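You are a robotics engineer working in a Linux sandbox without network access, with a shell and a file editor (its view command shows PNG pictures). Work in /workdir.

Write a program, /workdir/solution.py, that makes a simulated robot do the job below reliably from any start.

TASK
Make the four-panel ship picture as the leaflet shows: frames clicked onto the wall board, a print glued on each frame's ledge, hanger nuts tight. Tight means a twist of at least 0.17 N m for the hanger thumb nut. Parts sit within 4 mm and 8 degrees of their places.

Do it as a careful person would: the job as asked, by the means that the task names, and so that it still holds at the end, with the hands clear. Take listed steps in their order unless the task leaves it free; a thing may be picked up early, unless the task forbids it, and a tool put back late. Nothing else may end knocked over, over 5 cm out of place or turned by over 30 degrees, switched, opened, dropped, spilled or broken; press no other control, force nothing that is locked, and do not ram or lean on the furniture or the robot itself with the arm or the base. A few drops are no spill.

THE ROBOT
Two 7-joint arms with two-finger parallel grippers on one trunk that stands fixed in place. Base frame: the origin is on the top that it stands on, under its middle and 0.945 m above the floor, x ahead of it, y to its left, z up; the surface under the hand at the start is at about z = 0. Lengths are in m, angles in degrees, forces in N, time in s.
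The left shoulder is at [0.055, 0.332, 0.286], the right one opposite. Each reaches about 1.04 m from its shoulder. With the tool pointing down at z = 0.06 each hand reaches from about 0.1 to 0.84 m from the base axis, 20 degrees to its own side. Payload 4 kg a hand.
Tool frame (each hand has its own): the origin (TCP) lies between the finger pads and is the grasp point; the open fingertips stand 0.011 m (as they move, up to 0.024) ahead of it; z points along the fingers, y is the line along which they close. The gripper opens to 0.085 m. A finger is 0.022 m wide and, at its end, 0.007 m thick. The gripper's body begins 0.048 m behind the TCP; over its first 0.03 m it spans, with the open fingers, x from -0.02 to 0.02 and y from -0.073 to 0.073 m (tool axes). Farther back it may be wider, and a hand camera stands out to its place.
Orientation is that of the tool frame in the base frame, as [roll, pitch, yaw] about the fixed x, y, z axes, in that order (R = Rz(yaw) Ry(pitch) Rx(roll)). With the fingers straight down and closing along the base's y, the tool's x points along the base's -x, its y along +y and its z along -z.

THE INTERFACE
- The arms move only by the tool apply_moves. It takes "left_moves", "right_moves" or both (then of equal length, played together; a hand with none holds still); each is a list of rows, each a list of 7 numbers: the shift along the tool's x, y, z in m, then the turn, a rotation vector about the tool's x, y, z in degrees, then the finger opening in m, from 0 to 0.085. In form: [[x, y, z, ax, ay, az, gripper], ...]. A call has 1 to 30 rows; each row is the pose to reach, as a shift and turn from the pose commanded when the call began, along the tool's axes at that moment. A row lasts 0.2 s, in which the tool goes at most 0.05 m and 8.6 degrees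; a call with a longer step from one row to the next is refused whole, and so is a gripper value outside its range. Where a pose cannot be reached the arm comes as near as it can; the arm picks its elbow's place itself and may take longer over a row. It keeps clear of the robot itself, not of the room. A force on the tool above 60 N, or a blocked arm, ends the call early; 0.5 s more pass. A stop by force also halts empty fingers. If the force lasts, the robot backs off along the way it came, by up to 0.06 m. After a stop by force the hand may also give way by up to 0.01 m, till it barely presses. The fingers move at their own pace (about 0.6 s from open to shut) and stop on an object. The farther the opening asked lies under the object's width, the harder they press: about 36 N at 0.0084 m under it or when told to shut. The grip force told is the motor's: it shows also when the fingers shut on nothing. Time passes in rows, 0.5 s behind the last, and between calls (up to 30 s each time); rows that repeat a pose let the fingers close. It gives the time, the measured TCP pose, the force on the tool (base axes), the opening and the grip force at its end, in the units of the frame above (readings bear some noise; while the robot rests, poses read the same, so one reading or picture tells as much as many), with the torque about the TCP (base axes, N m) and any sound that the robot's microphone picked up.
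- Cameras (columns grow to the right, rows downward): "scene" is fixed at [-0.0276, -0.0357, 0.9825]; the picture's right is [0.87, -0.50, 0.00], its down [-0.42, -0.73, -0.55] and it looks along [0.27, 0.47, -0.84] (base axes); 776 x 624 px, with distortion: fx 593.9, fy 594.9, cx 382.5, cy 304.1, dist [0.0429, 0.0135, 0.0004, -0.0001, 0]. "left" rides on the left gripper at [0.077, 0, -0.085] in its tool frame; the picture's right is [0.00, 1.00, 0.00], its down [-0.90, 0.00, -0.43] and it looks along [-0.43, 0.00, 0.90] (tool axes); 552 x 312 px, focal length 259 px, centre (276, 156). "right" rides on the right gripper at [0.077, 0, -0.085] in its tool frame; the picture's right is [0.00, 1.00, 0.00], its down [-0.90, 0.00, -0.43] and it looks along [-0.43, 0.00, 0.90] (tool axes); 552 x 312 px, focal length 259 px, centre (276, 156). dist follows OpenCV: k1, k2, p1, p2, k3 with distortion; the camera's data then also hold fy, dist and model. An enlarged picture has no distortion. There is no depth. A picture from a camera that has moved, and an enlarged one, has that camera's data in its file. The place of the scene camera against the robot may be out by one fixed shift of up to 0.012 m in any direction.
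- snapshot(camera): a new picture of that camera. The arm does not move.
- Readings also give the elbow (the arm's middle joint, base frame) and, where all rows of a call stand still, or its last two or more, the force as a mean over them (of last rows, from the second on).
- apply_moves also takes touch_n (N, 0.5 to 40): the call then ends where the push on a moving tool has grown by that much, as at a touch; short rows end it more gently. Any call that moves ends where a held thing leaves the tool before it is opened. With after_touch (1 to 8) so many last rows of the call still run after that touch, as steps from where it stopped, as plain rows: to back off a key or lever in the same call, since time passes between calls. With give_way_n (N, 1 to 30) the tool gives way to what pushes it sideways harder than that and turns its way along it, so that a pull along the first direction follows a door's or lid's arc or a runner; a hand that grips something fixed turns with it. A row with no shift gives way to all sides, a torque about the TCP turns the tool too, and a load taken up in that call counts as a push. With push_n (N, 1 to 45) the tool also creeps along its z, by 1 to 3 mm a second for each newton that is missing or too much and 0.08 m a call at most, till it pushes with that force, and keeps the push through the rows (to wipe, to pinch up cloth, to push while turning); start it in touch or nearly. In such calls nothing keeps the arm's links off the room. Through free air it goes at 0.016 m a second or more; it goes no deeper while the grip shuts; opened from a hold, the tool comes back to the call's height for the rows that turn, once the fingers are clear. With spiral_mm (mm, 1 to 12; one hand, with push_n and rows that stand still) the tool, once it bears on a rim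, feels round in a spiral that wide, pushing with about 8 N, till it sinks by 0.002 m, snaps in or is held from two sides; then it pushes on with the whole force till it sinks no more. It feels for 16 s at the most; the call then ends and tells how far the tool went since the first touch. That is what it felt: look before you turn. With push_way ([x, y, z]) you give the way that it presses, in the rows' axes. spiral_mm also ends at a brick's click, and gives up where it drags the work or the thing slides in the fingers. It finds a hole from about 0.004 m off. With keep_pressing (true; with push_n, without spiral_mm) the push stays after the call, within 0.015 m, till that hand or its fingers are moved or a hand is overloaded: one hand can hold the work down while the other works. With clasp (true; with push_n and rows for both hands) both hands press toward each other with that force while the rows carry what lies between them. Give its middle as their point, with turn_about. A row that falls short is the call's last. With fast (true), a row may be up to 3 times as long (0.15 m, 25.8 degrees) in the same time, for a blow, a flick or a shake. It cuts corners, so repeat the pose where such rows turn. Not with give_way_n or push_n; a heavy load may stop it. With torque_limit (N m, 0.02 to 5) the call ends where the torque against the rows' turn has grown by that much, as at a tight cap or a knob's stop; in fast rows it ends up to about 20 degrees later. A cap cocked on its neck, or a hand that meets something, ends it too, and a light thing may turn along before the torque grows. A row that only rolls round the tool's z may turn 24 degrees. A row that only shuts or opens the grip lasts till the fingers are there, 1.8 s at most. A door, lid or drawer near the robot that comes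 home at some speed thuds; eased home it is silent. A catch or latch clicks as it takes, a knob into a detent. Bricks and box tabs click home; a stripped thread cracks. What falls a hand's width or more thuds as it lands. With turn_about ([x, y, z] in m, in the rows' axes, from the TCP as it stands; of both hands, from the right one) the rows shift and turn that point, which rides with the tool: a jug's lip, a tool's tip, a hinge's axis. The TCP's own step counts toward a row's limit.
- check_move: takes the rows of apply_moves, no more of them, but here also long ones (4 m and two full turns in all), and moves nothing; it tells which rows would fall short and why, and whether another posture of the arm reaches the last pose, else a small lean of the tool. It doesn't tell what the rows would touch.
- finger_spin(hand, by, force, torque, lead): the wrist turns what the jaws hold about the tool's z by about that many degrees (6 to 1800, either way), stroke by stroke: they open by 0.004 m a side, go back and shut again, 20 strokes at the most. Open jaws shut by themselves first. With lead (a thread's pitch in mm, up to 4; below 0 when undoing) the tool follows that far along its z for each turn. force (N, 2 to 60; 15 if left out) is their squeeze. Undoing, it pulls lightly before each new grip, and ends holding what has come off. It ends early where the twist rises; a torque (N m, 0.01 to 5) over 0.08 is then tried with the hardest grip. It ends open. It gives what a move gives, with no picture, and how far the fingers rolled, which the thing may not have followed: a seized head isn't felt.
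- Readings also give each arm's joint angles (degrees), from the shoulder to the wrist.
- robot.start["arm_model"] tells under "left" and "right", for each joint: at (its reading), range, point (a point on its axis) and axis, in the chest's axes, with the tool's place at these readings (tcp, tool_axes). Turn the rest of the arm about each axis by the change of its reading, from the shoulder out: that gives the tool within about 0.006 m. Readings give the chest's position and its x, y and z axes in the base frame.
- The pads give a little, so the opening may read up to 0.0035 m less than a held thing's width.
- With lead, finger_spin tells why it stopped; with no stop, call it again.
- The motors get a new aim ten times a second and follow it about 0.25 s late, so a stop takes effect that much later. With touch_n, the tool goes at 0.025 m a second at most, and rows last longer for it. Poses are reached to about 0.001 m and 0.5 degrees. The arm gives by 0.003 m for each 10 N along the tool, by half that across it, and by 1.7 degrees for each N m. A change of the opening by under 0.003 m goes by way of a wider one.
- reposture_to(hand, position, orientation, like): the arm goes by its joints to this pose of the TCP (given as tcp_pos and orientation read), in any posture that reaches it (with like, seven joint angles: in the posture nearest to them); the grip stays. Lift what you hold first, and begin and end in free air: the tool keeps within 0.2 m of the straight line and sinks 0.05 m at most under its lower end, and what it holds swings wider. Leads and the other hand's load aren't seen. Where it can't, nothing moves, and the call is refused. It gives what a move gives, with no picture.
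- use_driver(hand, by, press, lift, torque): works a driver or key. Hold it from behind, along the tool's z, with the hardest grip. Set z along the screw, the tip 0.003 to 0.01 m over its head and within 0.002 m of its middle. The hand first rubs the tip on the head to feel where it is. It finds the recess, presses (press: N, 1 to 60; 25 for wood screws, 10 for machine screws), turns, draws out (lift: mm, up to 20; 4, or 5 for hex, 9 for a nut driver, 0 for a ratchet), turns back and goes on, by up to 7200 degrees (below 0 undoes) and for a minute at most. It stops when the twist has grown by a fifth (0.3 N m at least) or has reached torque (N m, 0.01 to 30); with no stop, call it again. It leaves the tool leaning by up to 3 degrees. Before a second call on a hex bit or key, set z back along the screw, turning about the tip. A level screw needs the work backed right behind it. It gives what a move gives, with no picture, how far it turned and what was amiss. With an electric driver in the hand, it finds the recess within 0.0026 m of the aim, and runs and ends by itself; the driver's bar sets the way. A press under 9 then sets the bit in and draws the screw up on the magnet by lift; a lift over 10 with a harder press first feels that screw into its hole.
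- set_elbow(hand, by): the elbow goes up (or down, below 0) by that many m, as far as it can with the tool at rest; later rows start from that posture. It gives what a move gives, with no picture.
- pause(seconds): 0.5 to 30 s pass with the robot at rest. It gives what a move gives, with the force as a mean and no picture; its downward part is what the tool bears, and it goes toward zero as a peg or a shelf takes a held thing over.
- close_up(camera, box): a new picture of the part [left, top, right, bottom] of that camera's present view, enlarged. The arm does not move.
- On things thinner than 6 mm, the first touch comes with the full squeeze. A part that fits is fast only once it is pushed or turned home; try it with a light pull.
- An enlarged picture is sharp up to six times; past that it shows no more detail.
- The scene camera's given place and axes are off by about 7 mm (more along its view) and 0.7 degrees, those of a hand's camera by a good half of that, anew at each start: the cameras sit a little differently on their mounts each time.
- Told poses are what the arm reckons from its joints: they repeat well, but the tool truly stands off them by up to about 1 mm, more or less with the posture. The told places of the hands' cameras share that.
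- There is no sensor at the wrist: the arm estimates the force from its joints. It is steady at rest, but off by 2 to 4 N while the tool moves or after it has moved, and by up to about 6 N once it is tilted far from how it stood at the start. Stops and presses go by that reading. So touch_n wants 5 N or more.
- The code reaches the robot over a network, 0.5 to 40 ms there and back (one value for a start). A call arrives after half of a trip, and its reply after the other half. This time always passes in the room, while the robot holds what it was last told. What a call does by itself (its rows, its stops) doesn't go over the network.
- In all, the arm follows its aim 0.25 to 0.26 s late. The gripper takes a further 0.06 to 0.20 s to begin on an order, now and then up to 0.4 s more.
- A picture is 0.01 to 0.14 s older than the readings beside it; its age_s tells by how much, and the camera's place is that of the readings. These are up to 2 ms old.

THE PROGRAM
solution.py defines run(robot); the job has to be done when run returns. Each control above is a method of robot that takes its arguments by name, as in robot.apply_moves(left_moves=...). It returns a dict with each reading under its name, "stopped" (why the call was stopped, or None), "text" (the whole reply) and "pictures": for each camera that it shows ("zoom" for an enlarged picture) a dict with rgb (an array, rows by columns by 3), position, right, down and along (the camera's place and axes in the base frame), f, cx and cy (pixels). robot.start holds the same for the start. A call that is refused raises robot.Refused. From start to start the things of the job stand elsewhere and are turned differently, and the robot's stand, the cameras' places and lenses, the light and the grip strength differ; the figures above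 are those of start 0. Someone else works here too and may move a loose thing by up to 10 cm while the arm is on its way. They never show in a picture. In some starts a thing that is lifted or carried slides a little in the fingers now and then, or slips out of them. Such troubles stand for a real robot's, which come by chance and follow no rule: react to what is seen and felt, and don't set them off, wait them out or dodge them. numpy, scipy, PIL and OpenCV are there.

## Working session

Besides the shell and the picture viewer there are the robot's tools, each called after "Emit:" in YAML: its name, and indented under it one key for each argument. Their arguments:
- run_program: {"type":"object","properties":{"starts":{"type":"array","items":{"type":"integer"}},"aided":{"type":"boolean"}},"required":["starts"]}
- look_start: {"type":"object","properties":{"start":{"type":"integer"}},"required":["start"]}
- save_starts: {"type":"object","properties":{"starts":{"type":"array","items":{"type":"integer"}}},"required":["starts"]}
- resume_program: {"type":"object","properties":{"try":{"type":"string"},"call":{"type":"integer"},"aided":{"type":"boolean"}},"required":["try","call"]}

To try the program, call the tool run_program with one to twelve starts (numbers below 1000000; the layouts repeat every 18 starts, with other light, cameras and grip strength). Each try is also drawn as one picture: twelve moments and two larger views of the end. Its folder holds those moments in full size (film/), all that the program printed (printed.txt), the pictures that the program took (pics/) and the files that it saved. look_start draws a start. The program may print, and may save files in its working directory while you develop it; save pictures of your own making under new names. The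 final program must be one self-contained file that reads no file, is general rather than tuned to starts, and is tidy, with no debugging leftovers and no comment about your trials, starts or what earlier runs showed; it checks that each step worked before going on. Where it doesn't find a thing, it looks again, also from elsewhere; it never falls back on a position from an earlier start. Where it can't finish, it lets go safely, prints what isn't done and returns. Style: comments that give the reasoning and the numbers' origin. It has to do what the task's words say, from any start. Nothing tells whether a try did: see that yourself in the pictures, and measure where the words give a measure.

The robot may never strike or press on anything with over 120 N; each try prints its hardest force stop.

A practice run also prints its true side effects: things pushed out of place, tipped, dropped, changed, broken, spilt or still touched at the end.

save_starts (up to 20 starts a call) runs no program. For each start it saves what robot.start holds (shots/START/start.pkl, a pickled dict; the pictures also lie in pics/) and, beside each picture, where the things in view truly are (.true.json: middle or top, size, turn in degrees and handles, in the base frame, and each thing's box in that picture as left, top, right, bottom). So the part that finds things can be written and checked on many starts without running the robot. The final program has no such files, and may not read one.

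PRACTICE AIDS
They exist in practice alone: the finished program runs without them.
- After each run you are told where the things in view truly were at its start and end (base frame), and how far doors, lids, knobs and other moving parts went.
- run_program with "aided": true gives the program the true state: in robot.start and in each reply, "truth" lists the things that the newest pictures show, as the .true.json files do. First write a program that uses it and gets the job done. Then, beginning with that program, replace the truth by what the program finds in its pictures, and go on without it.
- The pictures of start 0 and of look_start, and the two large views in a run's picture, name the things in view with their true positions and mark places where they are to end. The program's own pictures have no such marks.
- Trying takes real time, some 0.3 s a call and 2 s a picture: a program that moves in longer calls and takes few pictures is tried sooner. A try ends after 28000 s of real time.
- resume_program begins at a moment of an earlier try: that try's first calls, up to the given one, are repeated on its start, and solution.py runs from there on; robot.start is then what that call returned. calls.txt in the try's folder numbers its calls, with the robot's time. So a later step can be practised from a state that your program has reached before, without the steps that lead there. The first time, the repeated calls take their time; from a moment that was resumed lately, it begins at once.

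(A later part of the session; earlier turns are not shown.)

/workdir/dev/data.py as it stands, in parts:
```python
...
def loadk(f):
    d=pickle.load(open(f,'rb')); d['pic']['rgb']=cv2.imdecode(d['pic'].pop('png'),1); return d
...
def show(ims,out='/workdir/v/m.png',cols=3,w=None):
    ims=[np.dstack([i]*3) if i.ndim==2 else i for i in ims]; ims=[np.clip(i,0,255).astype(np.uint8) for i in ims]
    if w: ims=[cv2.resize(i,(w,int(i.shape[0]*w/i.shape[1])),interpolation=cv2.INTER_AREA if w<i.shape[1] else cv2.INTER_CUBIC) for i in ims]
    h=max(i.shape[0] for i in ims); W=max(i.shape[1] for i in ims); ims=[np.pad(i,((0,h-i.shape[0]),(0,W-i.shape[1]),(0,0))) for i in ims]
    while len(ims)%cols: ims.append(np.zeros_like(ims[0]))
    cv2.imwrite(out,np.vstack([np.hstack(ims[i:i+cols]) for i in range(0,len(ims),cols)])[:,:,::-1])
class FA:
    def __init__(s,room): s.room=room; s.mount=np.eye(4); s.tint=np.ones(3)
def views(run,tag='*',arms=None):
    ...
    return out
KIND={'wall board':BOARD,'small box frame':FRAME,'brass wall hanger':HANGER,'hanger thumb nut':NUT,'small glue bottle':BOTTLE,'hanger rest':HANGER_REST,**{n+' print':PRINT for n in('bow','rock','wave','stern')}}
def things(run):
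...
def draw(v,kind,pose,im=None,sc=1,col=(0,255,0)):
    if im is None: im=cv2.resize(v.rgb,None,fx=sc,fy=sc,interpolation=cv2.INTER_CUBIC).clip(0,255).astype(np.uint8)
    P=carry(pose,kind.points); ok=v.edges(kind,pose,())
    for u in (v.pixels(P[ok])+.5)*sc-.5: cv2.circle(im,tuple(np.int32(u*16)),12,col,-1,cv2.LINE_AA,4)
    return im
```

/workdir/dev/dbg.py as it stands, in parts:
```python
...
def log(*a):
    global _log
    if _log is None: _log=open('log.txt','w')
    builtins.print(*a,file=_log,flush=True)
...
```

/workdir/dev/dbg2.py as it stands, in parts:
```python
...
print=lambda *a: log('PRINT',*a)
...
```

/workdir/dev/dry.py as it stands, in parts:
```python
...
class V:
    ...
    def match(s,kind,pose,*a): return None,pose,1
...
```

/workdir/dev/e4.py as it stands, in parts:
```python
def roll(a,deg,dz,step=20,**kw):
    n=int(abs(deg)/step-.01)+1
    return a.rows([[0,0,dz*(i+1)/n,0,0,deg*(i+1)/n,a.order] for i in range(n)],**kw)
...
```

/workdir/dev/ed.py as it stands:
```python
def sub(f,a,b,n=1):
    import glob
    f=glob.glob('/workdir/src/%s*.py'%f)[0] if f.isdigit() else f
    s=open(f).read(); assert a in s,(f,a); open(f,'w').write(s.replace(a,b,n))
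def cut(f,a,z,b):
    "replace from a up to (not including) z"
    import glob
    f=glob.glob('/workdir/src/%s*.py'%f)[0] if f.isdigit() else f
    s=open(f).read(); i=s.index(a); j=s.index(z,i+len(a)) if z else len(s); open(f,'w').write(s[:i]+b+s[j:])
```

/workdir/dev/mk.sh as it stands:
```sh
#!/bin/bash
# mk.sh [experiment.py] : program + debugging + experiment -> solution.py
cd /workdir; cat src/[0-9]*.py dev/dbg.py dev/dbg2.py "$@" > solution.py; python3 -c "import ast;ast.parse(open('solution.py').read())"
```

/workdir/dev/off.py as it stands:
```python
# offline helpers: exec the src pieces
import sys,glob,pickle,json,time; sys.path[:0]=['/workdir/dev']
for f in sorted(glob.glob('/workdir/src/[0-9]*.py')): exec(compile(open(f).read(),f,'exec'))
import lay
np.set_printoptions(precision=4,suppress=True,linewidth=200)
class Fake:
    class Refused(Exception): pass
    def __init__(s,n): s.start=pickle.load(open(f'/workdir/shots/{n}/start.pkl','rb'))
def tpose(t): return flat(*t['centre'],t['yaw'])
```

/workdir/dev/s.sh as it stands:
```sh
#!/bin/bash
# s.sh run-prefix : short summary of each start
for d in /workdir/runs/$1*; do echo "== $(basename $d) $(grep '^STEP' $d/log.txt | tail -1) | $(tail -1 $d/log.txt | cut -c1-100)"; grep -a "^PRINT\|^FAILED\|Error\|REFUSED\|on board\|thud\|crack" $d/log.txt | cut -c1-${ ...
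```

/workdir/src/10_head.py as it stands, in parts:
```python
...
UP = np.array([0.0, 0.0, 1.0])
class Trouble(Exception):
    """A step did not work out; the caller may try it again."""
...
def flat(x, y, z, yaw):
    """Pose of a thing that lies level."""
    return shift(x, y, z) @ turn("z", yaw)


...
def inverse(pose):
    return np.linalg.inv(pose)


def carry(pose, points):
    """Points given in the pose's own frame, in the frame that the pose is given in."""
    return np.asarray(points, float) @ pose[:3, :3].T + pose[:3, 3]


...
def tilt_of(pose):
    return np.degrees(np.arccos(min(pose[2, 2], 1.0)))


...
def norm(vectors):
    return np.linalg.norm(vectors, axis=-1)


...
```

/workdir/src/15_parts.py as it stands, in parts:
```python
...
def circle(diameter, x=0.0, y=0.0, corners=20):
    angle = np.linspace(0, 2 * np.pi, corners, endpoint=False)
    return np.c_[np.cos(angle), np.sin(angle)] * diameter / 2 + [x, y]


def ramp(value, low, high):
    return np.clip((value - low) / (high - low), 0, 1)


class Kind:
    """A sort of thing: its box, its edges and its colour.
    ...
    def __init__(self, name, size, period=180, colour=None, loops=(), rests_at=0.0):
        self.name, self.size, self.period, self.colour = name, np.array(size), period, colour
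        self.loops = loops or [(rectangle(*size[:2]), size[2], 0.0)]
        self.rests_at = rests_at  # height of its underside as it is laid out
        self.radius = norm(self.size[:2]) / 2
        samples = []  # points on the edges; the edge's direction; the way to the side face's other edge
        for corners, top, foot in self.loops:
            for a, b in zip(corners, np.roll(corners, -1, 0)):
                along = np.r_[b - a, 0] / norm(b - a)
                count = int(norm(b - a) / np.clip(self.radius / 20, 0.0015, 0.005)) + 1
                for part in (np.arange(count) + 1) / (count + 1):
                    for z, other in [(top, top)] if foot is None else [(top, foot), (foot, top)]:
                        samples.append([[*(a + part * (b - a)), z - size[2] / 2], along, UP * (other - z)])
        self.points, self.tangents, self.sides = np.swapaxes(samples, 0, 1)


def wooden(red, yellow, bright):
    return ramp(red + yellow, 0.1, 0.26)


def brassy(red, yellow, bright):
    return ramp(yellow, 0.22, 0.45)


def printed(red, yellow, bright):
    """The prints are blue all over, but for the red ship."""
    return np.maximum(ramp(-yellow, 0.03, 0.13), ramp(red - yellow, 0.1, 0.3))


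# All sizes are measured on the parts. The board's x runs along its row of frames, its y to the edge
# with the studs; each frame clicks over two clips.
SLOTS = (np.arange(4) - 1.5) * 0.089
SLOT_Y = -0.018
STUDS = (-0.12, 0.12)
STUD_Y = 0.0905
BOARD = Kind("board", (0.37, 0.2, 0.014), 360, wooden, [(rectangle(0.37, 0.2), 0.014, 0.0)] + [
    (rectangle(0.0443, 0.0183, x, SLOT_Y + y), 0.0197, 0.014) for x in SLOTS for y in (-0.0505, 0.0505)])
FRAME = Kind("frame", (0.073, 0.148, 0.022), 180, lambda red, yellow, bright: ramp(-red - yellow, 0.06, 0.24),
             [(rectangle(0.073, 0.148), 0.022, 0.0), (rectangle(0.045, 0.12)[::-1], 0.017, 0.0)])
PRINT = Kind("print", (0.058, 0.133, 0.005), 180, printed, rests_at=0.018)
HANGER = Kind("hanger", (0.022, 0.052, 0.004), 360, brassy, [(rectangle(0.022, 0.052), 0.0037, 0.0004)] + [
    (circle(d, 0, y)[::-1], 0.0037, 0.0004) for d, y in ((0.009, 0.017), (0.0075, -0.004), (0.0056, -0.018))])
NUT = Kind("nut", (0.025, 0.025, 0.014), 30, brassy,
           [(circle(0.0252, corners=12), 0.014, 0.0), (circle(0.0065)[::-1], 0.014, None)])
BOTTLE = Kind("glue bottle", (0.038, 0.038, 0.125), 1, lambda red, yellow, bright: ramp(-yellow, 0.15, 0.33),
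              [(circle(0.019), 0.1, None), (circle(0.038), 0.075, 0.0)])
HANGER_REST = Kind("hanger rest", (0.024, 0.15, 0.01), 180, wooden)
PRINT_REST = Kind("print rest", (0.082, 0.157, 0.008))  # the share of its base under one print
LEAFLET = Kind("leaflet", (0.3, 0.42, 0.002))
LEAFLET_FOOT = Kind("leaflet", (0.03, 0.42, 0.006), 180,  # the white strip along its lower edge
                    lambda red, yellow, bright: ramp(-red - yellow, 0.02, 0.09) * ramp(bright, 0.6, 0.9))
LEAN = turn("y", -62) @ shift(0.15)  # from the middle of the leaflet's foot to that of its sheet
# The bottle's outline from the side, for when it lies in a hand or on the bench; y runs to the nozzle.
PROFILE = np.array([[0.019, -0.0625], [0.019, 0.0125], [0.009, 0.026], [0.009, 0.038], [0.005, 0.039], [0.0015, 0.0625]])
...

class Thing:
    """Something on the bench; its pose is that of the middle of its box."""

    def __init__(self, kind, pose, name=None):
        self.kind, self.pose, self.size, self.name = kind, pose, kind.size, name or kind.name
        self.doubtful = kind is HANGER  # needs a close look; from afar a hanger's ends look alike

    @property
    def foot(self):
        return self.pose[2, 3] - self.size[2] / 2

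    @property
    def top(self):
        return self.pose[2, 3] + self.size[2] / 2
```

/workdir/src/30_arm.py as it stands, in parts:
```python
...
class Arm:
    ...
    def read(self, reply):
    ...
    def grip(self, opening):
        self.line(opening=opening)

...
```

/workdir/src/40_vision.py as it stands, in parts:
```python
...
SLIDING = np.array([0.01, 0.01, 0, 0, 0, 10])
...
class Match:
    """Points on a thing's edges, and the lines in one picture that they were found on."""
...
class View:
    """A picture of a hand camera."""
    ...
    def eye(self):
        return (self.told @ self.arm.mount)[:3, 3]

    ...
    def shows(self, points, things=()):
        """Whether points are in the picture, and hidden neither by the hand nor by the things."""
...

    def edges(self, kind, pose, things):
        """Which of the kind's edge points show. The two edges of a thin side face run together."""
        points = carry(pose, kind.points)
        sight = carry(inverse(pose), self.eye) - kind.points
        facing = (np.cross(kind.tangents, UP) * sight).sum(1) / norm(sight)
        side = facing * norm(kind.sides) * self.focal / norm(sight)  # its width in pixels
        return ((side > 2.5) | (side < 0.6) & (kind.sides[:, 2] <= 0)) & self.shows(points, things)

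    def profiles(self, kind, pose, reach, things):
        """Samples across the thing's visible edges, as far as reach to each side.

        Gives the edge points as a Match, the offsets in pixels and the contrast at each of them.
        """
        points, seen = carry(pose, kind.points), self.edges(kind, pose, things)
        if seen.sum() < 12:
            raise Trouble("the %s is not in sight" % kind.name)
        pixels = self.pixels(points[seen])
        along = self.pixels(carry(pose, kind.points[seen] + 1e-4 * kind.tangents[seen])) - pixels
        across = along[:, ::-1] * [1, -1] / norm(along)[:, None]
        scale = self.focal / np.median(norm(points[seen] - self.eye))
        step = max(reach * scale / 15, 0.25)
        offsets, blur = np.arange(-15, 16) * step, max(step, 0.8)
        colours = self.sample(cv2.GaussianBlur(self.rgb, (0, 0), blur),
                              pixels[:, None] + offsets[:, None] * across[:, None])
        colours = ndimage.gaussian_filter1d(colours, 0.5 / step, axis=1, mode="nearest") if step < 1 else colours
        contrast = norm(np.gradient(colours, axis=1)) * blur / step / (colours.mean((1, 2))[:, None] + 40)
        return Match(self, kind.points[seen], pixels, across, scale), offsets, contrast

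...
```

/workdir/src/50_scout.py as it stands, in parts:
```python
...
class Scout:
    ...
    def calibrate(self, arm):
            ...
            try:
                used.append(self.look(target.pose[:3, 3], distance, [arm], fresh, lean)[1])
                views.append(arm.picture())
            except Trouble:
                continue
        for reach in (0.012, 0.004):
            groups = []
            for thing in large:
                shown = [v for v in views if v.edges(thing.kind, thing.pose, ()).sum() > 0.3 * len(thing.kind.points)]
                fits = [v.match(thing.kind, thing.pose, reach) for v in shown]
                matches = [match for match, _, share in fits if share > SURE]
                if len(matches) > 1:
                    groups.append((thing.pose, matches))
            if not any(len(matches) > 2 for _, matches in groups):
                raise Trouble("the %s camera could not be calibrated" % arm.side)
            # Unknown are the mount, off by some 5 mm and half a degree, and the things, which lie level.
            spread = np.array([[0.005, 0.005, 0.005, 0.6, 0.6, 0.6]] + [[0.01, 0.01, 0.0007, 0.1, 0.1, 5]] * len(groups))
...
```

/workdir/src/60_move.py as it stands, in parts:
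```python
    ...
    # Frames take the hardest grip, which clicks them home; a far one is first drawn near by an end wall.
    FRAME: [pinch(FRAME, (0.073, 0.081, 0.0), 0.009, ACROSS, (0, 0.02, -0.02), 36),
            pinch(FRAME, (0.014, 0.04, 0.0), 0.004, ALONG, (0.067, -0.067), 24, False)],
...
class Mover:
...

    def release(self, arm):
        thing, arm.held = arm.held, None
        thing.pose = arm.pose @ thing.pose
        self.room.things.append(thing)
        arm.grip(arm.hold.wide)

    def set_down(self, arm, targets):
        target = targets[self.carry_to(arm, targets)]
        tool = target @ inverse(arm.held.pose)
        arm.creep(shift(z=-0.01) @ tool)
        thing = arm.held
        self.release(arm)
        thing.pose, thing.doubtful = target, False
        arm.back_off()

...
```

Emit:
run_program:
  starts: [36]
  aided: true

```text
start 36: the program ran to its end; ended at 329 s after 166 calls; force stops 0; side effects: none; picture: runs/029_start36/film.png
truly, at the start (base frame, m): wall board middle [0.318, 0.5, 0.015], turned -90.0 degrees; rock print middle [0.482, 0.13, 0.021], turned -92.0 degrees; bow print middle [0.318, 0.135, 0.021], turned -92.0 degrees; stern print middle [0.479, 0.04, 0.021], turned -92.0 degrees; wave print middle [0.315, 0.045, 0.021], turned -92.0 degrees; brass wall hanger middle [0.133, 0.565, 0.002], turned 54.0 degrees; brass wall hanger middle [0.171, 0.74, 0.002], turned -70.0 degrees; small box frame middle [0.228, 0.851, 0.011], turned -123.0 degrees; small box frame middle [0.379, 0.996, 0.011], turned -2.0 degrees; small box frame middle [0.495, 0.797, 0.011], turned -86.0 degrees; small box frame middle [0.505, 0.951, 0.011], turned 4.0 degrees; hanger thumb nut middle [0.134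, 0.235, 0.007], turned -34.0 degrees; hanger thumb nut middle [0.186, 0.298, 0.007], turned 174.0 degrees; ship picture leaflet middle [0.533, 0.455, 0.133], turned -90.0 degrees; print rest middle [0.398, 0.087, 0.009], turned -92.0 degrees; small glue bottle middle [0.381, 0.228, 0.063], turned -95.0 degrees
truly, at the end (base frame, m): wall board middle [0.319, 0.503, 0.015], turned -90.0 degrees; rock print middle [0.482, 0.13, 0.021], turned -92.0 degrees; bow print middle [0.318, 0.135, 0.021], turned -92.0 degrees; wave print middle [0.315, 0.045, 0.021], turned -92.0 degrees; brass wall hanger middle [0.133, 0.565, 0.002], turned 54.0 degrees; brass wall hanger middle [0.171, 0.74, 0.002], turned -70.0 degrees; small box frame middle [0.3, 0.637, 0.025], turned -90.0 degrees; small box frame middle [0.301, 0.459, 0.025], turned 90.0 degrees; small box frame middle [0.301, 0.548, 0.025], turned -90.0 degrees; small box frame middle [0.301, 0.37, 0.025], turned 90.0 degrees; hanger thumb nut middle [0.134, 0.235, 0.007], turned -34.0 degrees; hanger thumb nut middle [0.186, 0.298, 0.007], turned 174.0 degrees; hanger rest middle [0.32, 0.732, 0.005], turned 0.0 degrees
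truly, parts that move: second turn button turns from 0 (shut) to 110 (open) degrees: 0 at the start, 0 to 0 on the way, 0 at the end; first turn button turns from 0 (shut) to 110 (open) degrees: 0 at the start, 0 to 0 on the way, 0 at the end; fourth turn button turns from 0 (shut) to 110 (open) degrees: 0 at the start, 0 to 0 on the way, 0 at the end; sixth turn button turns from 0 (shut) to 110 (open) degrees: 0 at the start, 0 to 0 on the way, 0 at the end; third turn button turns from 0 (shut) to 110 (open) degrees: 0 at the start, 0 to 0 on the way, 0 at the end; fifth turn button turns from 0 (shut) to 110 (open) degrees: 0 at the start, 0 to 0 on the way, 0 at the end
```

```bash
cd /workdir; cat > dev/v.sh <<'E'
#!/bin/bash
# v.sh run from to [width] : log between STEP from and STEP to, tidied
d=$(ls -d /workdir/runs/$1* | head -1); awk -v a=$2 -v b=$3 '/^STEP/{on=($2>=a&&$2<=b)} on' $d/log.txt | grep -v "repost dq=[0-9]* *p.*\] $\|snapshot\|close_up" | sed "s/ q=\[[^]]*\]//; s/[\"']stopped in row [0-9]* ([a-z]* hand): the force on the tool changed by as much.*/TOUCH/; s/stopped in row/row/; s/apply_ //; s/-0\.0,/0,/g; s/ 0\.0,/ 0,/g; s/\[0\.0,/[0,/; s/{'touch_n': \([0-9]*\)}/T\1/; s/, /,/g" | cut -c1-${4:-200}
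E
chmod +x dev/v.sh; dev/v.sh 029 1 2; dev/v.sh 029 5 6 | head -30; dev/s.sh 029
```

```text
STEP 1 click on frame 1 call 40 t 0
    ~pick frame at [0.228,0.851,0.011] left cost 15 tilt 0 final True
  #43 l t=140 1r[0,0,0,0,0,0,81.0]  p=[155.4,590.1,367.9] f=[0.6,-0.3,1.3] w=81.3 gf=0.1 
  #45 l t=143 1r[-0.3,0.2,0,0,0,0,81.0]  p=[228.6,851.3,104.2] f=[-0.3,0.3,0.9] w=81.3 gf=0.0 
    ~pick frame n=241 share=0.80 d=[-0.1,-0.5,-0.2] r=[-0.2,0.3,-0.1] | vs truth [0.7,-0.4,-0.2] yaw 0.2 tilt 0/0
  #47 l t=144 2r[0.4,0,50.0,0,0,0.1,81.0]  p=[228.5,850.4,54.3] f=[0.5,0.4,0.5] w=81.3 gf=0.1 
    ~pick frame n=243 share=0.81 d=[-0.1,-0.3,-0.5] r=[0.1,0.3,-0.0] | vs truth [0.9,-0.6,-0.5] yaw 0.1 tilt 0/0
  #49 l t=146 8r[0.2,0,30.0,0,0,0,81.0] T6 p=[227.9,850.6,23.5] f=[0.5,1.0,2.0] w=81.3 gf=0.0 
  #50 l t=148 1r[0,0,0,0,0,0,0.0]  p=[228.6,850.9,24.8] f=[-0.7,-0.2,2.3] w=72.8 gf=39.7 
  #51 l t=149 3r[0,0,-60.0,0,0,0,0.0]  p=[228.2,850.6,84.6] f=[-0.6,0.6,0.0] w=72.8 gf=39.9 
    ~see_board board n=74 share=0.99 d=[0.1,0.6,0.0] r=[0,0,0.2] | vs truth [0.5,-0.8,-8.0] yaw 0.0 tilt 0/0
    ~see_board board n=74 share=1.00 d=[0.1,0,0.0] r=[0,0,0.0] | vs truth [0.4,-0.9,-8.0] yaw 0.1 tilt 0/0
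    ~see_load frame n=202 share=0.85 d=[-0.1,-0.4,0.1] r=[0.4,1.1,0.0] | vs truth [0.7,-0.4,-0.8] yaw -0.4 tilt 1/0
    ~see_load frame n=201 share=0.85 d=[-0.1,-0.4,0.1] r=[0.4,0.9,0.0] | vs truth [0.7,-0.4,-0.8] yaw -0.4 tilt 1/0
  #56 l t=156 13r[-0.7,-0.1,48.0,0,0,-0.2,0.0] T6 p=[299.9,632.9,50.1] f=[0.8,0.7,2.5] w=72.8 gf=39.3 
    ~true_up ([0.4,0.1,-0.7],[0,0.1,-0.0]) -> ([0.4,0.1,-0.7],[0.0,0.1,-0.0])
  #57 l t=157 5r[-0.1,-0.1,18.0,0,0,0,0.0] T18 p=[299.8,632.8,38.4] f=[-2.4,-2.2,14.2] w=72.8 gf=39.7 ['heard: snap']
  #58 l t=158 1r[0,0,0,0,0,0,81.0]  p=[299.8,632.8,38.3] f=[-0.1,1.6,1.2] w=81.6 gf=0.1 
  #59 l t=160 3r[0,0,-80.0,0,0,0,81.0]  p=[299.3,633.7,113.0] f=[0.7,-0.5,0.2] w=81.6 gf=0.0 
STEP 2 click on frame 2 call 59 t 160
    ~pick frame at [0.496,0.796,0.011] left cost 7 tilt 0 final True
  #60 l t=160 1r[0,0,0,0,0,0,81.0]  p=[299.3,633.7,112.9] f=[1.2,0.1,1.2] w=81.6 gf=0.0 
  #62 l t=164 1r[-0.3,-0.2,0.1,0,0,0,81.0]  p=[495.7,795.9,104.0] f=[-0.3,0.8,0.2] w=81.6 gf=0.1 
    ~pick frame n=241 share=0.89 d=[0.2,-0.3,-0.4] r=[-0.1,-0.3,0.0] | vs truth [0.8,-0.5,-0.4] yaw -0.4 tilt 0/0
  #64 l t=165 2r[0.2,-0.2,50.0,0,0,-0.1,81.0]  p=[495.5,796.9,54.1] f=[0.2,-0.2,2.4] w=81.6 gf=0.1 
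    ~pick frame n=243 share=0.82 d=[0,0.3,-0.2] r=[0.2,-0.4,-0.0] | vs truth [0.5,-0.6,-0.2] yaw -0.4 tilt 0/0
  #66 l t=168 8r[-0.1,0,30.0,0,0,0,81.0] T6 p=[495.0,796.5,23.8] f=[0.4,-0.3,2.0] w=81.6 gf=0.0 
  #67 l t=169 1r[0,0,0,0,0,0,0.0]  p=[495.1,796.6,24.3] f=[0.8,-0.6,2.9] w=72.8 gf=39.6 
  #68 l t=170 3r[0,0,-60.0,0,0,0,0.0]  p=[494.9,796.6,83.5] f=[-0.5,0.1,0.6] w=72.8 gf=39.0 
    ~see_board board n=101 share=1.00 d=[0,0,0.0] r=[0.0,0,-0.1] | vs truth [0.5,-0.9,-8.0] yaw -0.0 tilt 0/0
    ~see_board board n=101 share=1.00 d=[0,0,0.0] r=[0.0,0,0.0] | vs truth [0.5,-0.9,-8.0] yaw -0.0 tilt 0/0
    ~see_load frame n=202 share=0.87 d=[0.1,-0.2,-0.0] r=[0.2,-0.7,-0.1] | vs truth [0.8,-1.2,0.1] yaw -0.2 tilt 1/0
    ~see_load frame n=202 share=0.92 d=[0.1,-0.1,0.1] r=[0.3,0,-0.1] | vs truth [0.8,-1.2,0.2] yaw -0.2 tilt 0/0
  #74 l t=178 13r[-0.3,-0.3,48.0,0,0,-0.1,0.0] T6 p=[300.0,543.6,50.3] f=[-0.1,1.5,1.1] w=72.8 gf=39.1 
    ~true_up ([0.3,-0.1,0.0],[0.1,-0.1,0.2]) -> ([0.3,-0.1,0.0],[0.1,-0.1,0.2])
  #75 l t=180 5r[0,-0.1,18.0,0,0,0,0.0] T18 p=[299.8,543.9,38.1] f=[0.4,0.9,2.7] w=72.8 gf=39.7 ['heard: snap',TOUCH
  #76 l t=181 1r[0,0,0,0,0,0,81.0]  p=[299.6,543.4,38.0] f=[0.2,-0.4,0.9] w=81.6 gf=0.0 
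  #77 l t=182 3r[0,0,-80.0,0,0,0,81.0]  p=[299.4,544.5,119.2] f=[1.0,0.3,1.3] w=81.6 gf=0.1 
STEP 5 glue the ledges call 115 t 243
    ~pick glue bottle at [0.381,0.229,0.062] right cost 22 tilt 60 final True
  #117 r t=248 1r[0,0,0,0,0,0,70.0]  p=[156.8,-589.4,368.3] f=[0.6,0.2,-1.2] w=70.0 gf=0.0 
  #120 r t=255 1r[-0.2,-0.3,0,0,0,0,70.0]  p=[399.9,162.3,99.8] f=[-0.6,-0.7,-1.8] w=70.4 gf=0.0 
    ~pick glue bottle n=152 share=0.50 d=[5.8,-1.2,2.0] r=[-0.1,0.8,0.0] | vs truth [0.2,-4.5,1.5] yaw -0.0 tilt 1/0
PRINT glue the ledges: the glue bottle is not where it was
  #122 l t=257 4r[0,0,0,0,0,0,81.0]  p=[155.6,589.8,368.1] f=[0.2,-0.7,-0.3] w=80.8 gf=0.1 
  #123 r t=258 4r[0,0,0,0,0,0,70.0]  p=[399.9,162.3,99.9] f=[0,-0.7,-2.2] w=70.4 gf=0.1 
    ~inspect glue bottle n=120 share=0.86 d=[0.2,-1.0,0.3] r=[0.2,-0.4,-0.0] | vs truth [-1.1,0.9,-0.2] yaw -0.0 tilt 0/0
    ~inspect glue bottle n=120 share=0.85 d=[0,0,-0.1] r=[0.1,0,-0.0] | vs truth [-1.1,0.9,-0.3] yaw -0.0 tilt 1/0
    ~pick glue bottle at [0.38,0.229,0.062] right cost 8 tilt 60 final True
  #127 r t=265 1r[0,0,0,0,0,0,70.0]  p=[407.3,184.7,160.6] f=[0.3,0.1,-0.6] w=70.4 gf=0.2 
  #130 r t=272 1r[-0.2,-0.3,0,0,0,0,70.0]  p=[398.9,162.2,100.2] f=[-1.1,0,-2.1] w=70.0 gf=0.1 
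    ~pick glue bottle n=152 share=0.45 d=[0.9,0,0.7] r=[-0.2,0.4,-0.0] | vs truth [-1.1,0.3,0.2] yaw -0.0 tilt 0/0
PRINT glue the ledges: the glue bottle is not where it was
  #132 l t=273 4r[0,0,0,0,0,0,81.0]  p=[155.6,589.7,368.1] f=[-0.2,0.1,0.6] w=80.8 gf=0.1 
  #133 r t=274 4r[0,0,0,0,0,0,70.0]  p=[398.9,162.2,100.3] f=[-1.3,0.2,-2.3] w=70.0 gf=0.1 
    ~inspect glue bottle n=120 share=0.86 d=[0.4,0.2,0.2] r=[0.2,0.5,-0.0] | vs truth [-1.1,0.9,-0.3] yaw -0.0 tilt 1/0
    ~inspect glue bottle n=120 share=0.87 d=[0,0.1,-0.0] r=[0.4,-0.3,0.0] | vs truth [-1.0,0.9,-0.3] yaw -0.0 tilt 1/0
    ~pick glue bottle at [0.38,0.229,0.062] right cost 8 tilt 60 final True
  #137 r t=281 1r[0,0,0,0,0,0,70.0]  p=[406.0,184.6,160.2] f=[-1.3,0.2,-2.0] w=70.4 gf=0.1 
  #140 r t=288 1r[-0.2,-0.3,0,0,0,0,70.0]  p=[398.4,162.0,100.2] f=[-0.5,-0.3,-1.3] w=70.4 gf=0.0 
    ~pick glue bottle n=152 share=0.49 d=[0.2,0.3,0.6] r=[-0.2,0.4,-0.0] | vs truth [-1.1,0.5,0.1] yaw -0.0 tilt 0/0
PRINT glue the ledges: the glue bottle is not where it was
  #142 l t=289 4r[0,0,0,0,0,0,81.0]  p=[155.6,589.7,368.1] f=[-0.3,0.2,1.4] w=80.8 gf=0.1 
  #143 r t=290 4r[0,0,0,0,0,0,70.0]  p=[398.4,162.0,100.2] f=[-0.4,0.1,-1.2] w=70.4 gf=0.0 
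    ~inspect glue bottle n=120 share=0.86 d=[-0.4,0.4,0.0] r=[0.6,0.3,0.0] | vs truth [-1.2,1.1,-0.5] yaw -0.0 tilt 1/0
    ~inspect glue bottle n=120 share=0.86 d=[-0.1,-0.1,-0.0] r=[-0.3,0.4,-0.0] | vs truth [-1.2,1.2,-0.5] yaw -0.0 tilt 1/0
    ~pick glue bottle at [0.38,0.229,0.062] right cost 8 tilt 60 final True
  #147 r t=298 1r[0,0,0,0,0,0,70.0]  p=[406.1,184.4,160.8] f=[1.1,-0.4,-1.3] w=70.0 gf=0.1 
== 029_start36 STEP 5 glue the ledges call 115 t 243 | END 5 21
PRINT glue the ledges: the glue bottle is not where it was
PRINT glue the ledges: the glue bottle is not where it was
PRINT glue the ledges: the glue bottle is not where it was
PRINT glue the ledges: the glue bottle is not where it was
PRINT glue the ledges: the glue bottle is not where it was
FAILED
    ~on board: [('box', -134, -19, 25, 0, 0), ('box', 44, -18, 25, -180, 0), ('box', -45, -18, 25, 0, 0), ('box', 133, -18, 25, -180, 0)]
```

```bash
cd /workdir; dev/v.sh 029 3 4 | grep -v "~pick frame n"; cat > dev/k.py <<'E'
# k.py run n n n : show logged views with the kind's model drawn where it was expected
exec(open('/workdir/dev/data.py').read())
d=glob.glob('/workdir/runs/%s*'%sys.argv[1])[0]; ims=[]
NAMES={k.name:k for k in(BOARD,FRAME,PRINT,HANGER,NUT,BOTTLE)}
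def view(d,n):
    k=loadk('%s/k%04d_v.pkl'%(d,n)); a=FA(None); a.mount=k['mount']; a.tint=k['tint']; a.opening=k['opening']; a.held=None; v=View(k['pic'],a); v.k=k; return v
if __name__=='__main__':
    for n in sys.argv[2:]:
        v=view(d,int(n.strip('p'))); ims.append(draw(v,NAMES[v.k['kind']],v.k['pose'],sc=700/v.rgb.shape[1]) if v.k['kind'] and 'p' not in n else cv2.resize(v.rgb,None,fx=700/v.rgb.shape[1],fy=700/v.rgb.shape[1],interpolation=cv2.INTER_CUBIC))
    show(ims,cols=2)
E
python3 dev/k.py 029 121 121p 126 126p
```

```text
STEP 3 click on frame 3 call 77 t 182
    ~pick frame at [0.381,0.995,0.011] left cost 11 tilt 12 final True
  #78 l t=183 1r[0,0,0,0,0,0,81.0]  p=[299.3,544.1,118.4] f=[0.5,0.2,0.9] w=81.6 gf=0.1 
  #81 l t=191 1r[-0.1,0.3,0.1,0,0,0,81.0]  p=[380.3,978.6,104.1] f=[-0.3,0.3,1.7] w=81.6 gf=0.0 
  #83 l t=192 2r[0.4,2.1,49.9,-0.2,0,-0.9,81.0]  p=[378.4,989.8,55.7] f=[0.3,1.4,1.0] w=81.6 gf=0.1 
  #85 l t=194 8r[-0.1,0.1,30.0,0,0,0,81.0] T6 p=[378.8,995.2,25.5] f=[-1.0,0.9,0.6] w=81.6 gf=0.1 
  #86 l t=196 1r[0,0,0,0,0,0,0.0]  p=[379.0,995.1,25.9] f=[-0.8,-0.4,2.6] w=72.8 gf=39.7 
  #87 l t=196 2r[-12.5,0,-58.7,0,0,0,0.0]  p=[378.6,994.9,85.8] f=[-0.3,0.3,0.6] w=72.8 gf=38.9 
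    ~see_board board n=166 share=0.95 d=[-1.5,-0.6,0.0] r=[0,0,-0.1] | vs truth [0,-0.4,-8.0] yaw -0.1 tilt 0/0
    ~see_board board n=166 share=0.94 d=[-0.1,0,0.0] r=[0,0,-0.0] | vs truth [-0.1,-0.4,-8.0] yaw -0.1 tilt 0/0
    ~see_load frame n=261 share=0.84 d=[0,-0.1,-0.4] r=[-0.4,-0.2,0.1] | vs truth [-0.6,-0.7,-0.9] yaw 0.0 tilt 0/0
    ~see_load frame n=261 share=0.86 d=[0,-0.1,-0.4] r=[-0.4,-0.1,0.1] | vs truth [-0.6,-0.7,-0.9] yaw 0.0 tilt 0/0
  #93 l t=208 13r[9.0,-1.8,47.1,0,0,0.2,0.0] T6 p=[299.4,456.0,51.5] f=[1.0,0.2,1.8] w=72.8 gf=39.2 
    ~true_up ([-0.2,-0.4,-0.5],[0.2,-0.1,-0.2]) -> ([-0.2,-0.4,-0.5],[0.2,-0.1,-0.2])
  #94 l t=210 5r[3.7,0,17.6,0,0,0,0.0] T18 p=[300.1,456.3,40.3] f=[0.7,0.9,1.5] w=72.8 gf=39.5 ['heard: snap',TOUCH
  #95 l t=211 1r[0,0,0,0,0,0,81.0]  p=[299.2,456.3,40.2] f=[0.0,-1.8,0.1] w=81.6 gf=0.0 
  #96 l t=212 3r[0,0,-80.0,0,0,0,81.0]  p=[315.9,455.8,118.5] f=[-0.8,1.0,0.6] w=81.9 gf=0.1 
STEP 4 click on frame 4 call 96 t 212
    ~pick frame at [0.505,0.95,0.011] left cost 15 tilt 12 final True
  #97 l t=213 1r[0,0,0,0,0,0,81.0]  p=[316.2,455.9,118.4] f=[-1.2,0.4,0.2] w=81.9 gf=0.0 
  #100 l t=221 1r[-0.2,0.3,0.1,0,0,0,81.0]  p=[507.5,914.2,103.8] f=[-2.1,1.2,0.0] w=81.6 gf=0.1 
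  #102 l t=222 2r[-0.3,-0.3,50.1,-0.1,0,-0.3,81.0]  p=[506.6,926.0,55.3] f=[0.1,-0.5,0.9] w=81.6 gf=0.0 
  #104 l t=224 8r[0.2,-0.1,30.0,0,0,0,81.0] T6 p=[506.2,931.5,25.9] f=[-0.8,1.4,2.1] w=81.9 gf=0.1 
  #105 l t=226 1r[0,0,0,0,0,0,0.0]  p=[506.0,931.1,25.9] f=[-1.4,0.9,-0.2] w=73.3 gf=39.6 
  #106 l t=227 3r[-12.5,0,-58.7,0,0,0,0.0]  p=[506.2,930.8,85.6] f=[0.2,0.4,0.9] w=73.3 gf=39.6 
    ~see_board board n=117 share=0.99 d=[-1.0,-0.1,0.0] r=[0,0,0.1] | vs truth [-0.2,-0.4,-8.0] yaw -0.0 tilt 0/0
    ~see_board board n=123 share=0.98 d=[-0.1,0,0.0] r=[0,0,0.0] | vs truth [-0.2,-0.3,-8.0] yaw -0.0 tilt 0/0
    ~see_load frame n=236 share=0.64 d=[0.1,1.4,-0.3] r=[0,-1.2,-0.0] | vs truth [-1.4,0.3,-0.1] yaw -0.3 tilt 1/0
    ~see_load frame n=237 share=0.66 d=[0.1,0.5,-0.4] r=[0,-1.3,-0.1] | vs truth [-0.4,0.3,-0.2] yaw -0.3 tilt 1/0
  #112 l t=238 13r[11.5,-1.6,46.6,0,0,0,0.0] T6 p=[320.8,368.3,51.2] f=[0.1,0.8,0.5] w=73.3 gf=40.0 
    ~true_up ([0.2,-0.1,-0.7],[-0.2,0,0.2]) -> ([0.2,-0.1,-0.7],[-0.2,0,0.2])
  #113 l t=240 5r[3.7,-0.1,17.6,0,0,0,0.0] T18 p=[319.4,368.6,40.2] f=[-0.9,-1.2,2.9] w=73.3 gf=39.8 ['heard: snap',TOUCH
  #114 l t=242 1r[0,0,0,0,0,0,81.0]  p=[320.8,368.3,40.2] f=[-0.7,0.1,1.2] w=80.8 gf=0.0 
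  #115 l t=243 3r[0,0,-80.0,0,0,0,81.0]  p=[337.5,369.4,118.5] f=[0.6,-0.2,0.6] w=80.8 gf=0.0 
```

View /workdir/v/m.png

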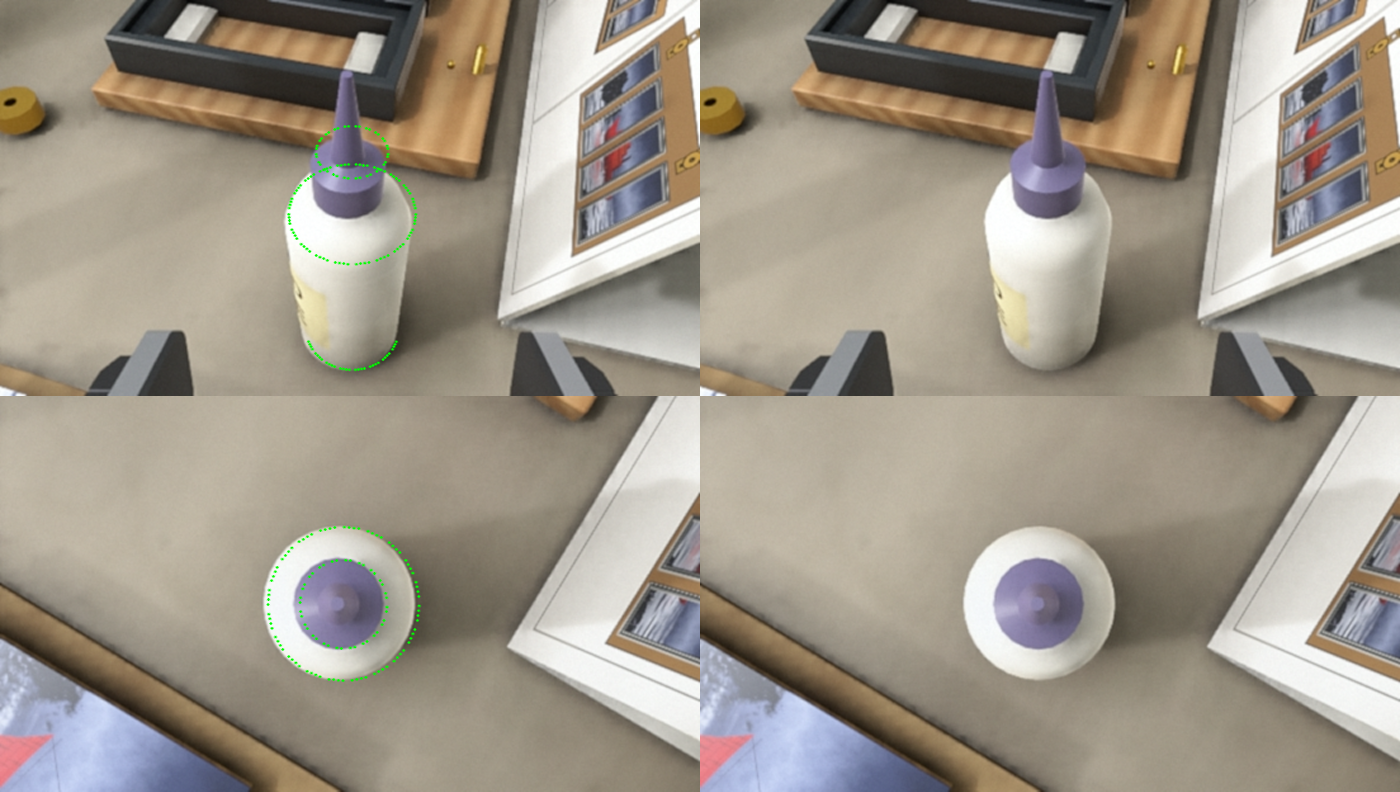

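```bash
cd /workdir; python3 - <<'E'
exec(open('dev/ed.py').read())
sub('15','''        self.points, self.tangents, self.sides = np.swapaxes(samples, 0, 1)
''','''        self.points, self.tangents, self.sides = np.swapaxes(samples, 0, 1)

    def edges(self, eye, focal):
        """Points and directions of the edges seen from eye. The two edges of a thin side face run together."""
        sight = eye - self.points
        facing = (np.cross(self.tangents, UP) * sight).sum(1) / norm(sight)
        side = facing * norm(self.sides) * focal / norm(sight)  # its width in pixels
        seen = (side > 2.5) | (side < 0.6) & (self.sides[:, 2] <= 0)
        return self.points[seen], self.tangents[seen]


class Round(Kind):
    """A thing of convex pieces round its z axis, each given by the (radius, height) of its corners."""

    def __init__(self, name, size, colour, loops, pieces):
        super().__init__(name, size, 1, colour, loops)
        angle = np.radians(np.arange(0, 360, 10))
        outward = np.c_[np.cos(angle), np.sin(angle), 0 * angle]
        self.skins = []  # grids of points and their normals
        for piece in np.array(pieces, object):
            piece, rings = np.array(piece) - [0, size[2] / 2], []
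            slopes = np.r_[-np.pi / 2, -np.arctan2(*np.diff(piece, axis=0).T), np.pi / 2]
            for i, corner in enumerate(piece):
                rings += [(*corner, slope) for slope in np.linspace(slopes[i], slopes[i + 1], 4)]
                if i + 1 < len(piece):
                    count = int(norm(piece[i + 1] - corner) / 0.002)
                    rings += [(*p, slopes[i + 1]) for p in np.linspace(corner, piece[i + 1], count + 2)[1:-1]]
            radius, z, slope = np.array(rings).T[:, :, None, None]
            self.skins.append((radius * outward + z * UP, np.cos(slope) * outward + np.sin(slope) * UP))

    def edges(self, eye, focal):
        """Its outline is where the skin turns away from the eye."""
        points, tangents = [], []
        for skin, normals in self.skins:
            facing = (normals * (eye - skin)).sum(-1)
            turns = (facing * np.roll(facing, 1, 1) < 0) | (facing * np.vstack([facing[:1], facing[:-1]]) < 0)
            sight = (eye - skin[turns]) / norm(eye - skin[turns])[:, None]
            points.append(skin[turns])
            tangents.append(np.cross(normals[turns], sight))
        return np.vstack(points), np.vstack(tangents)
''')
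cut('15','BOTTLE = Kind(','HANGER_REST','''BOTTLE = Round("glue bottle", (0.038, 0.038, 0.125), lambda red, yellow, bright: ramp(-yellow, 0.15, 0.33),
               [(circle(0.019), 0.096, None), (circle(0.038), 0.075, 0.0)],  # found by its violet cap
               [[(0.0175, 0), (0.019, 0.002), (0.019, 0.073), (0.0165, 0.080), (0.011, 0.086)],
                [(0.0098, 0.087), (0.0098, 0.096), (0.004, 0.1)], [(0.004, 0.101), (0.0014, 0.125)]])
''')
cut('15',"# The bottle's outline from the side","\n\nclass Thing","")
cut('40','    def edges(self','    def profiles(','''    def edges(self, kind, pose, things):
        """Points and directions, in its own frame, of the thing's edges that show."""
        points, tangents = kind.edges(carry(inverse(pose), self.eye), self.focal)
        shown = self.shows(carry(pose, points), things)
        return points[shown], tangents[shown]

''')
cut('40',"        points, seen = carry(pose, kind.points), self.edges","        step = max(reach",'''        points, tangents = self.edges(kind, pose, things)
        if len(points) < 12:
            raise Trouble("the %s is not in sight" % kind.name)
        pixels = self.pixels(carry(pose, points))
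        along = self.pixels(carry(pose, points + 1e-4 * tangents)) - pixels
        across = along[:, ::-1] * [1, -1] / norm(along)[:, None]
        scale = self.focal / np.median(norm(carry(pose, points) - self.eye))
''')
sub('40',"Match(self, kind.points[seen],","Match(self, points,")
sub('50',"v.edges(thing.kind, thing.pose, ()).sum() >","len(v.edges(thing.kind, thing.pose, ())[0]) >")
sub('dev/data.py',"P=carry(pose,kind.points); ok=v.edges(kind,pose,())","P=carry(pose,v.edges(kind,pose,())[0]); ok=slice(None)")
sub('dev/data.py',"s.tint=np.ones(3)","s.tint=np.ones(3); s.held=None")
E
cat > /tmp/b1.py <<'E'
import sys; sys.argv=['k','029']; __name__='x'
exec(open('/workdir/dev/k.py').read())
for n in (121,131,126):
    v=view(d,n); p=flat(.38,.229,.0625,0); m,p2,sh=v.match(BOTTLE,p,.006); print(sh,p2[:3,3],tilt_of(p2),len(m.points))
    m,p2,sh=v.match(BOTTLE,p,.006,SLIDING); print(sh,p2[:3,3])
    im=draw(v,BOTTLE,p2,sc=2100/v.rgb.shape[1]); c=np.int32(v.pixels(p2[:3,3])*2100/v.rgb.shape[1]); ims.append(im[150:1150,c[0]-300:c[0]+300])
show(ims)
E
python3 /tmp/b1.py
```

```text
0.8529411764705882 [0.3803 0.2269 0.0629] 1.1049120486548203 238
0.7188755020080321 [0.3804 0.2268 0.0625]
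0.8277310924369747 [0.3802 0.2268 0.0628] 0.8634157809859806 238
0.7269076305220884 [0.3805 0.2266 0.0625]
0.7222222222222222 [0.3798 0.229  0.0632] 0.0975096866692372 108
0.7407407407407407 [0.38   0.2291 0.0625]
```

View /workdir/v/m.png

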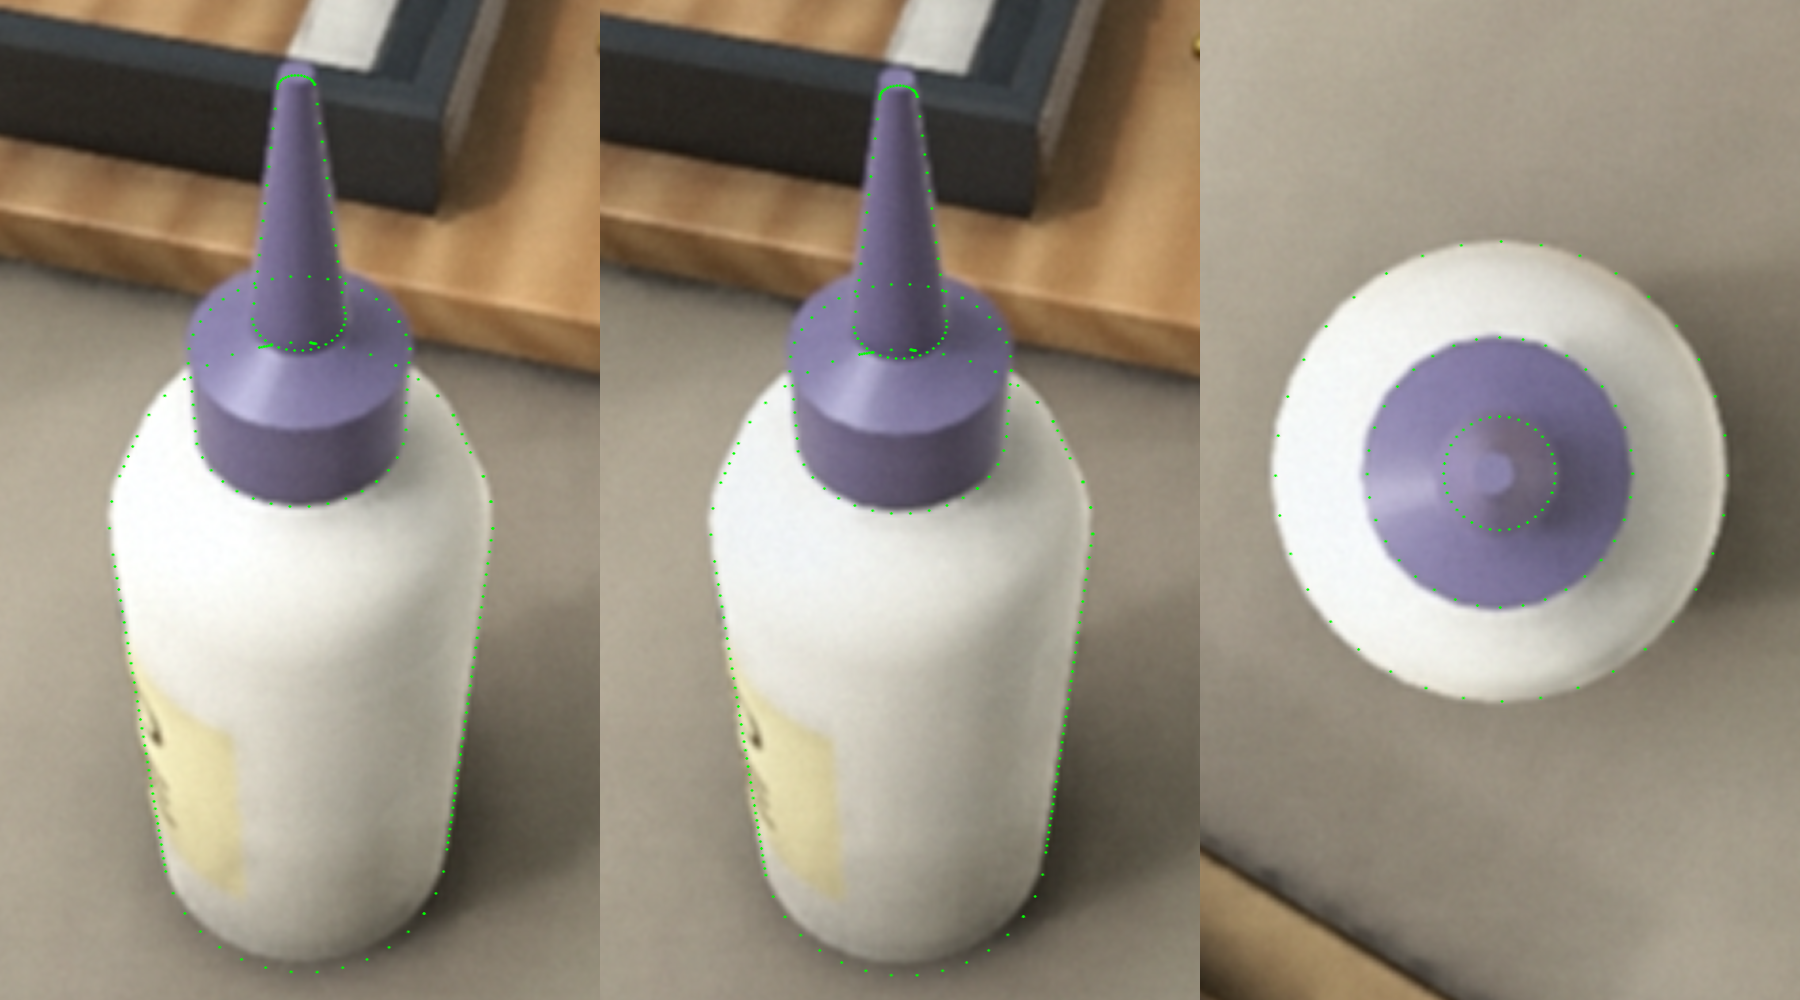

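```bash
cd /workdir; python3 - <<'E'
exec(open('dev/ed.py').read())
cut('15','               [(circle(0.019), 0.096','HANGER_REST','''               [(circle(0.019), 0.095, None), (circle(0.038), 0.075, 0.0)],  # found by its violet cap
               [[(0.0175, 0), (0.019, 0.002), (0.019, 0.071), (0.0165, 0.078), (0.011, 0.084)],
                [(0.0099, 0.0845), (0.0099, 0.0942), (0.0041, 0.099), (0.0015, 0.125)]])
''')
sub('15',"A thing of convex pieces round","A thing of pieces round")
sub('15',"np.array(pieces, object)","pieces")
sub('60',"(0.073, 0.081, 0.0), 0.009","(0.073, 0.082, 0.0), 0.011")
sub('60','''    def release(self, arm):''','''    def release(self, arm, opening):''')
sub('60',"        arm.grip(arm.hold.wide)\n\n    def set_down","        arm.grip(opening)\n\n    def set_down")
sub('60',"        self.release(arm)\n","        self.release(arm, arm.hold.wide)\n")
sub('70',"        self.release(arm)\n","        self.release(arm, arm.hold.width + 0.005)  # between two frames there is no room for more\n")
E
python3 /tmp/b1.py; ls runs/029*/state*; cat > dev/r.py <<'E'
RESUME='/workdir/runs/029_start36/state05_call115.pkl'
E
dev/mk.sh dev/r.py; grep -n "^ *11[456]" runs/029*/calls.txt | cut -c1-200
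```

```text
0.832 [0.3802 0.2272 0.0643] 0.47390876211092653 250
0.708 [0.3799 0.2282 0.0625]
0.768 [0.3802 0.2272 0.0646] 0.3868016379472572 250
0.676 [0.3799 0.228  0.0625]
1.0 [0.3798 0.229  0.0647] 0.0962228669929258 72
0.9861111111111112 [0.3797 0.2291 0.0625]
runs/029_start36/state00_call0.pkl
runs/029_start36/state01_call40.pkl
runs/029_start36/state02_call59.pkl
runs/029_start36/state03_call77.pkl
runs/029_start36/state04_call96.pkl
runs/029_start36/state05_call115.pkl
114:114 241.5 s apply_moves
115:115 242.6 s apply_moves
116:116 247.1 s reposture_to
```

```bash
cd /workdir; python3 - <<'E'
exec(open('dev/ed.py').read())
cut('15','               [[(0.0175, 0)','HANGER_REST','''               [[(0.0165, 0), (0.019, 0.003), (0.019, 0.072), (0.0165, 0.079), (0.011, 0.085)],
                [(0.0099, 0.0857), (0.0099, 0.0955), (0.0041, 0.1), (0.0015, 0.126)]])
''')
E
python3 /tmp/b1.py; dev/mk.sh dev/r.py
```

```text
0.816 [0.3802 0.2272 0.0635] 0.43617305961335934 250
0.78 [0.3802 0.2276 0.0625]
0.8 [0.3802 0.2271 0.0637] 0.45131420420308466 250
0.764 [0.3801 0.2278 0.0625]
1.0 [0.3798 0.229  0.0636] 0.10004623898428378 72
1.0 [0.3797 0.229  0.0625]
```

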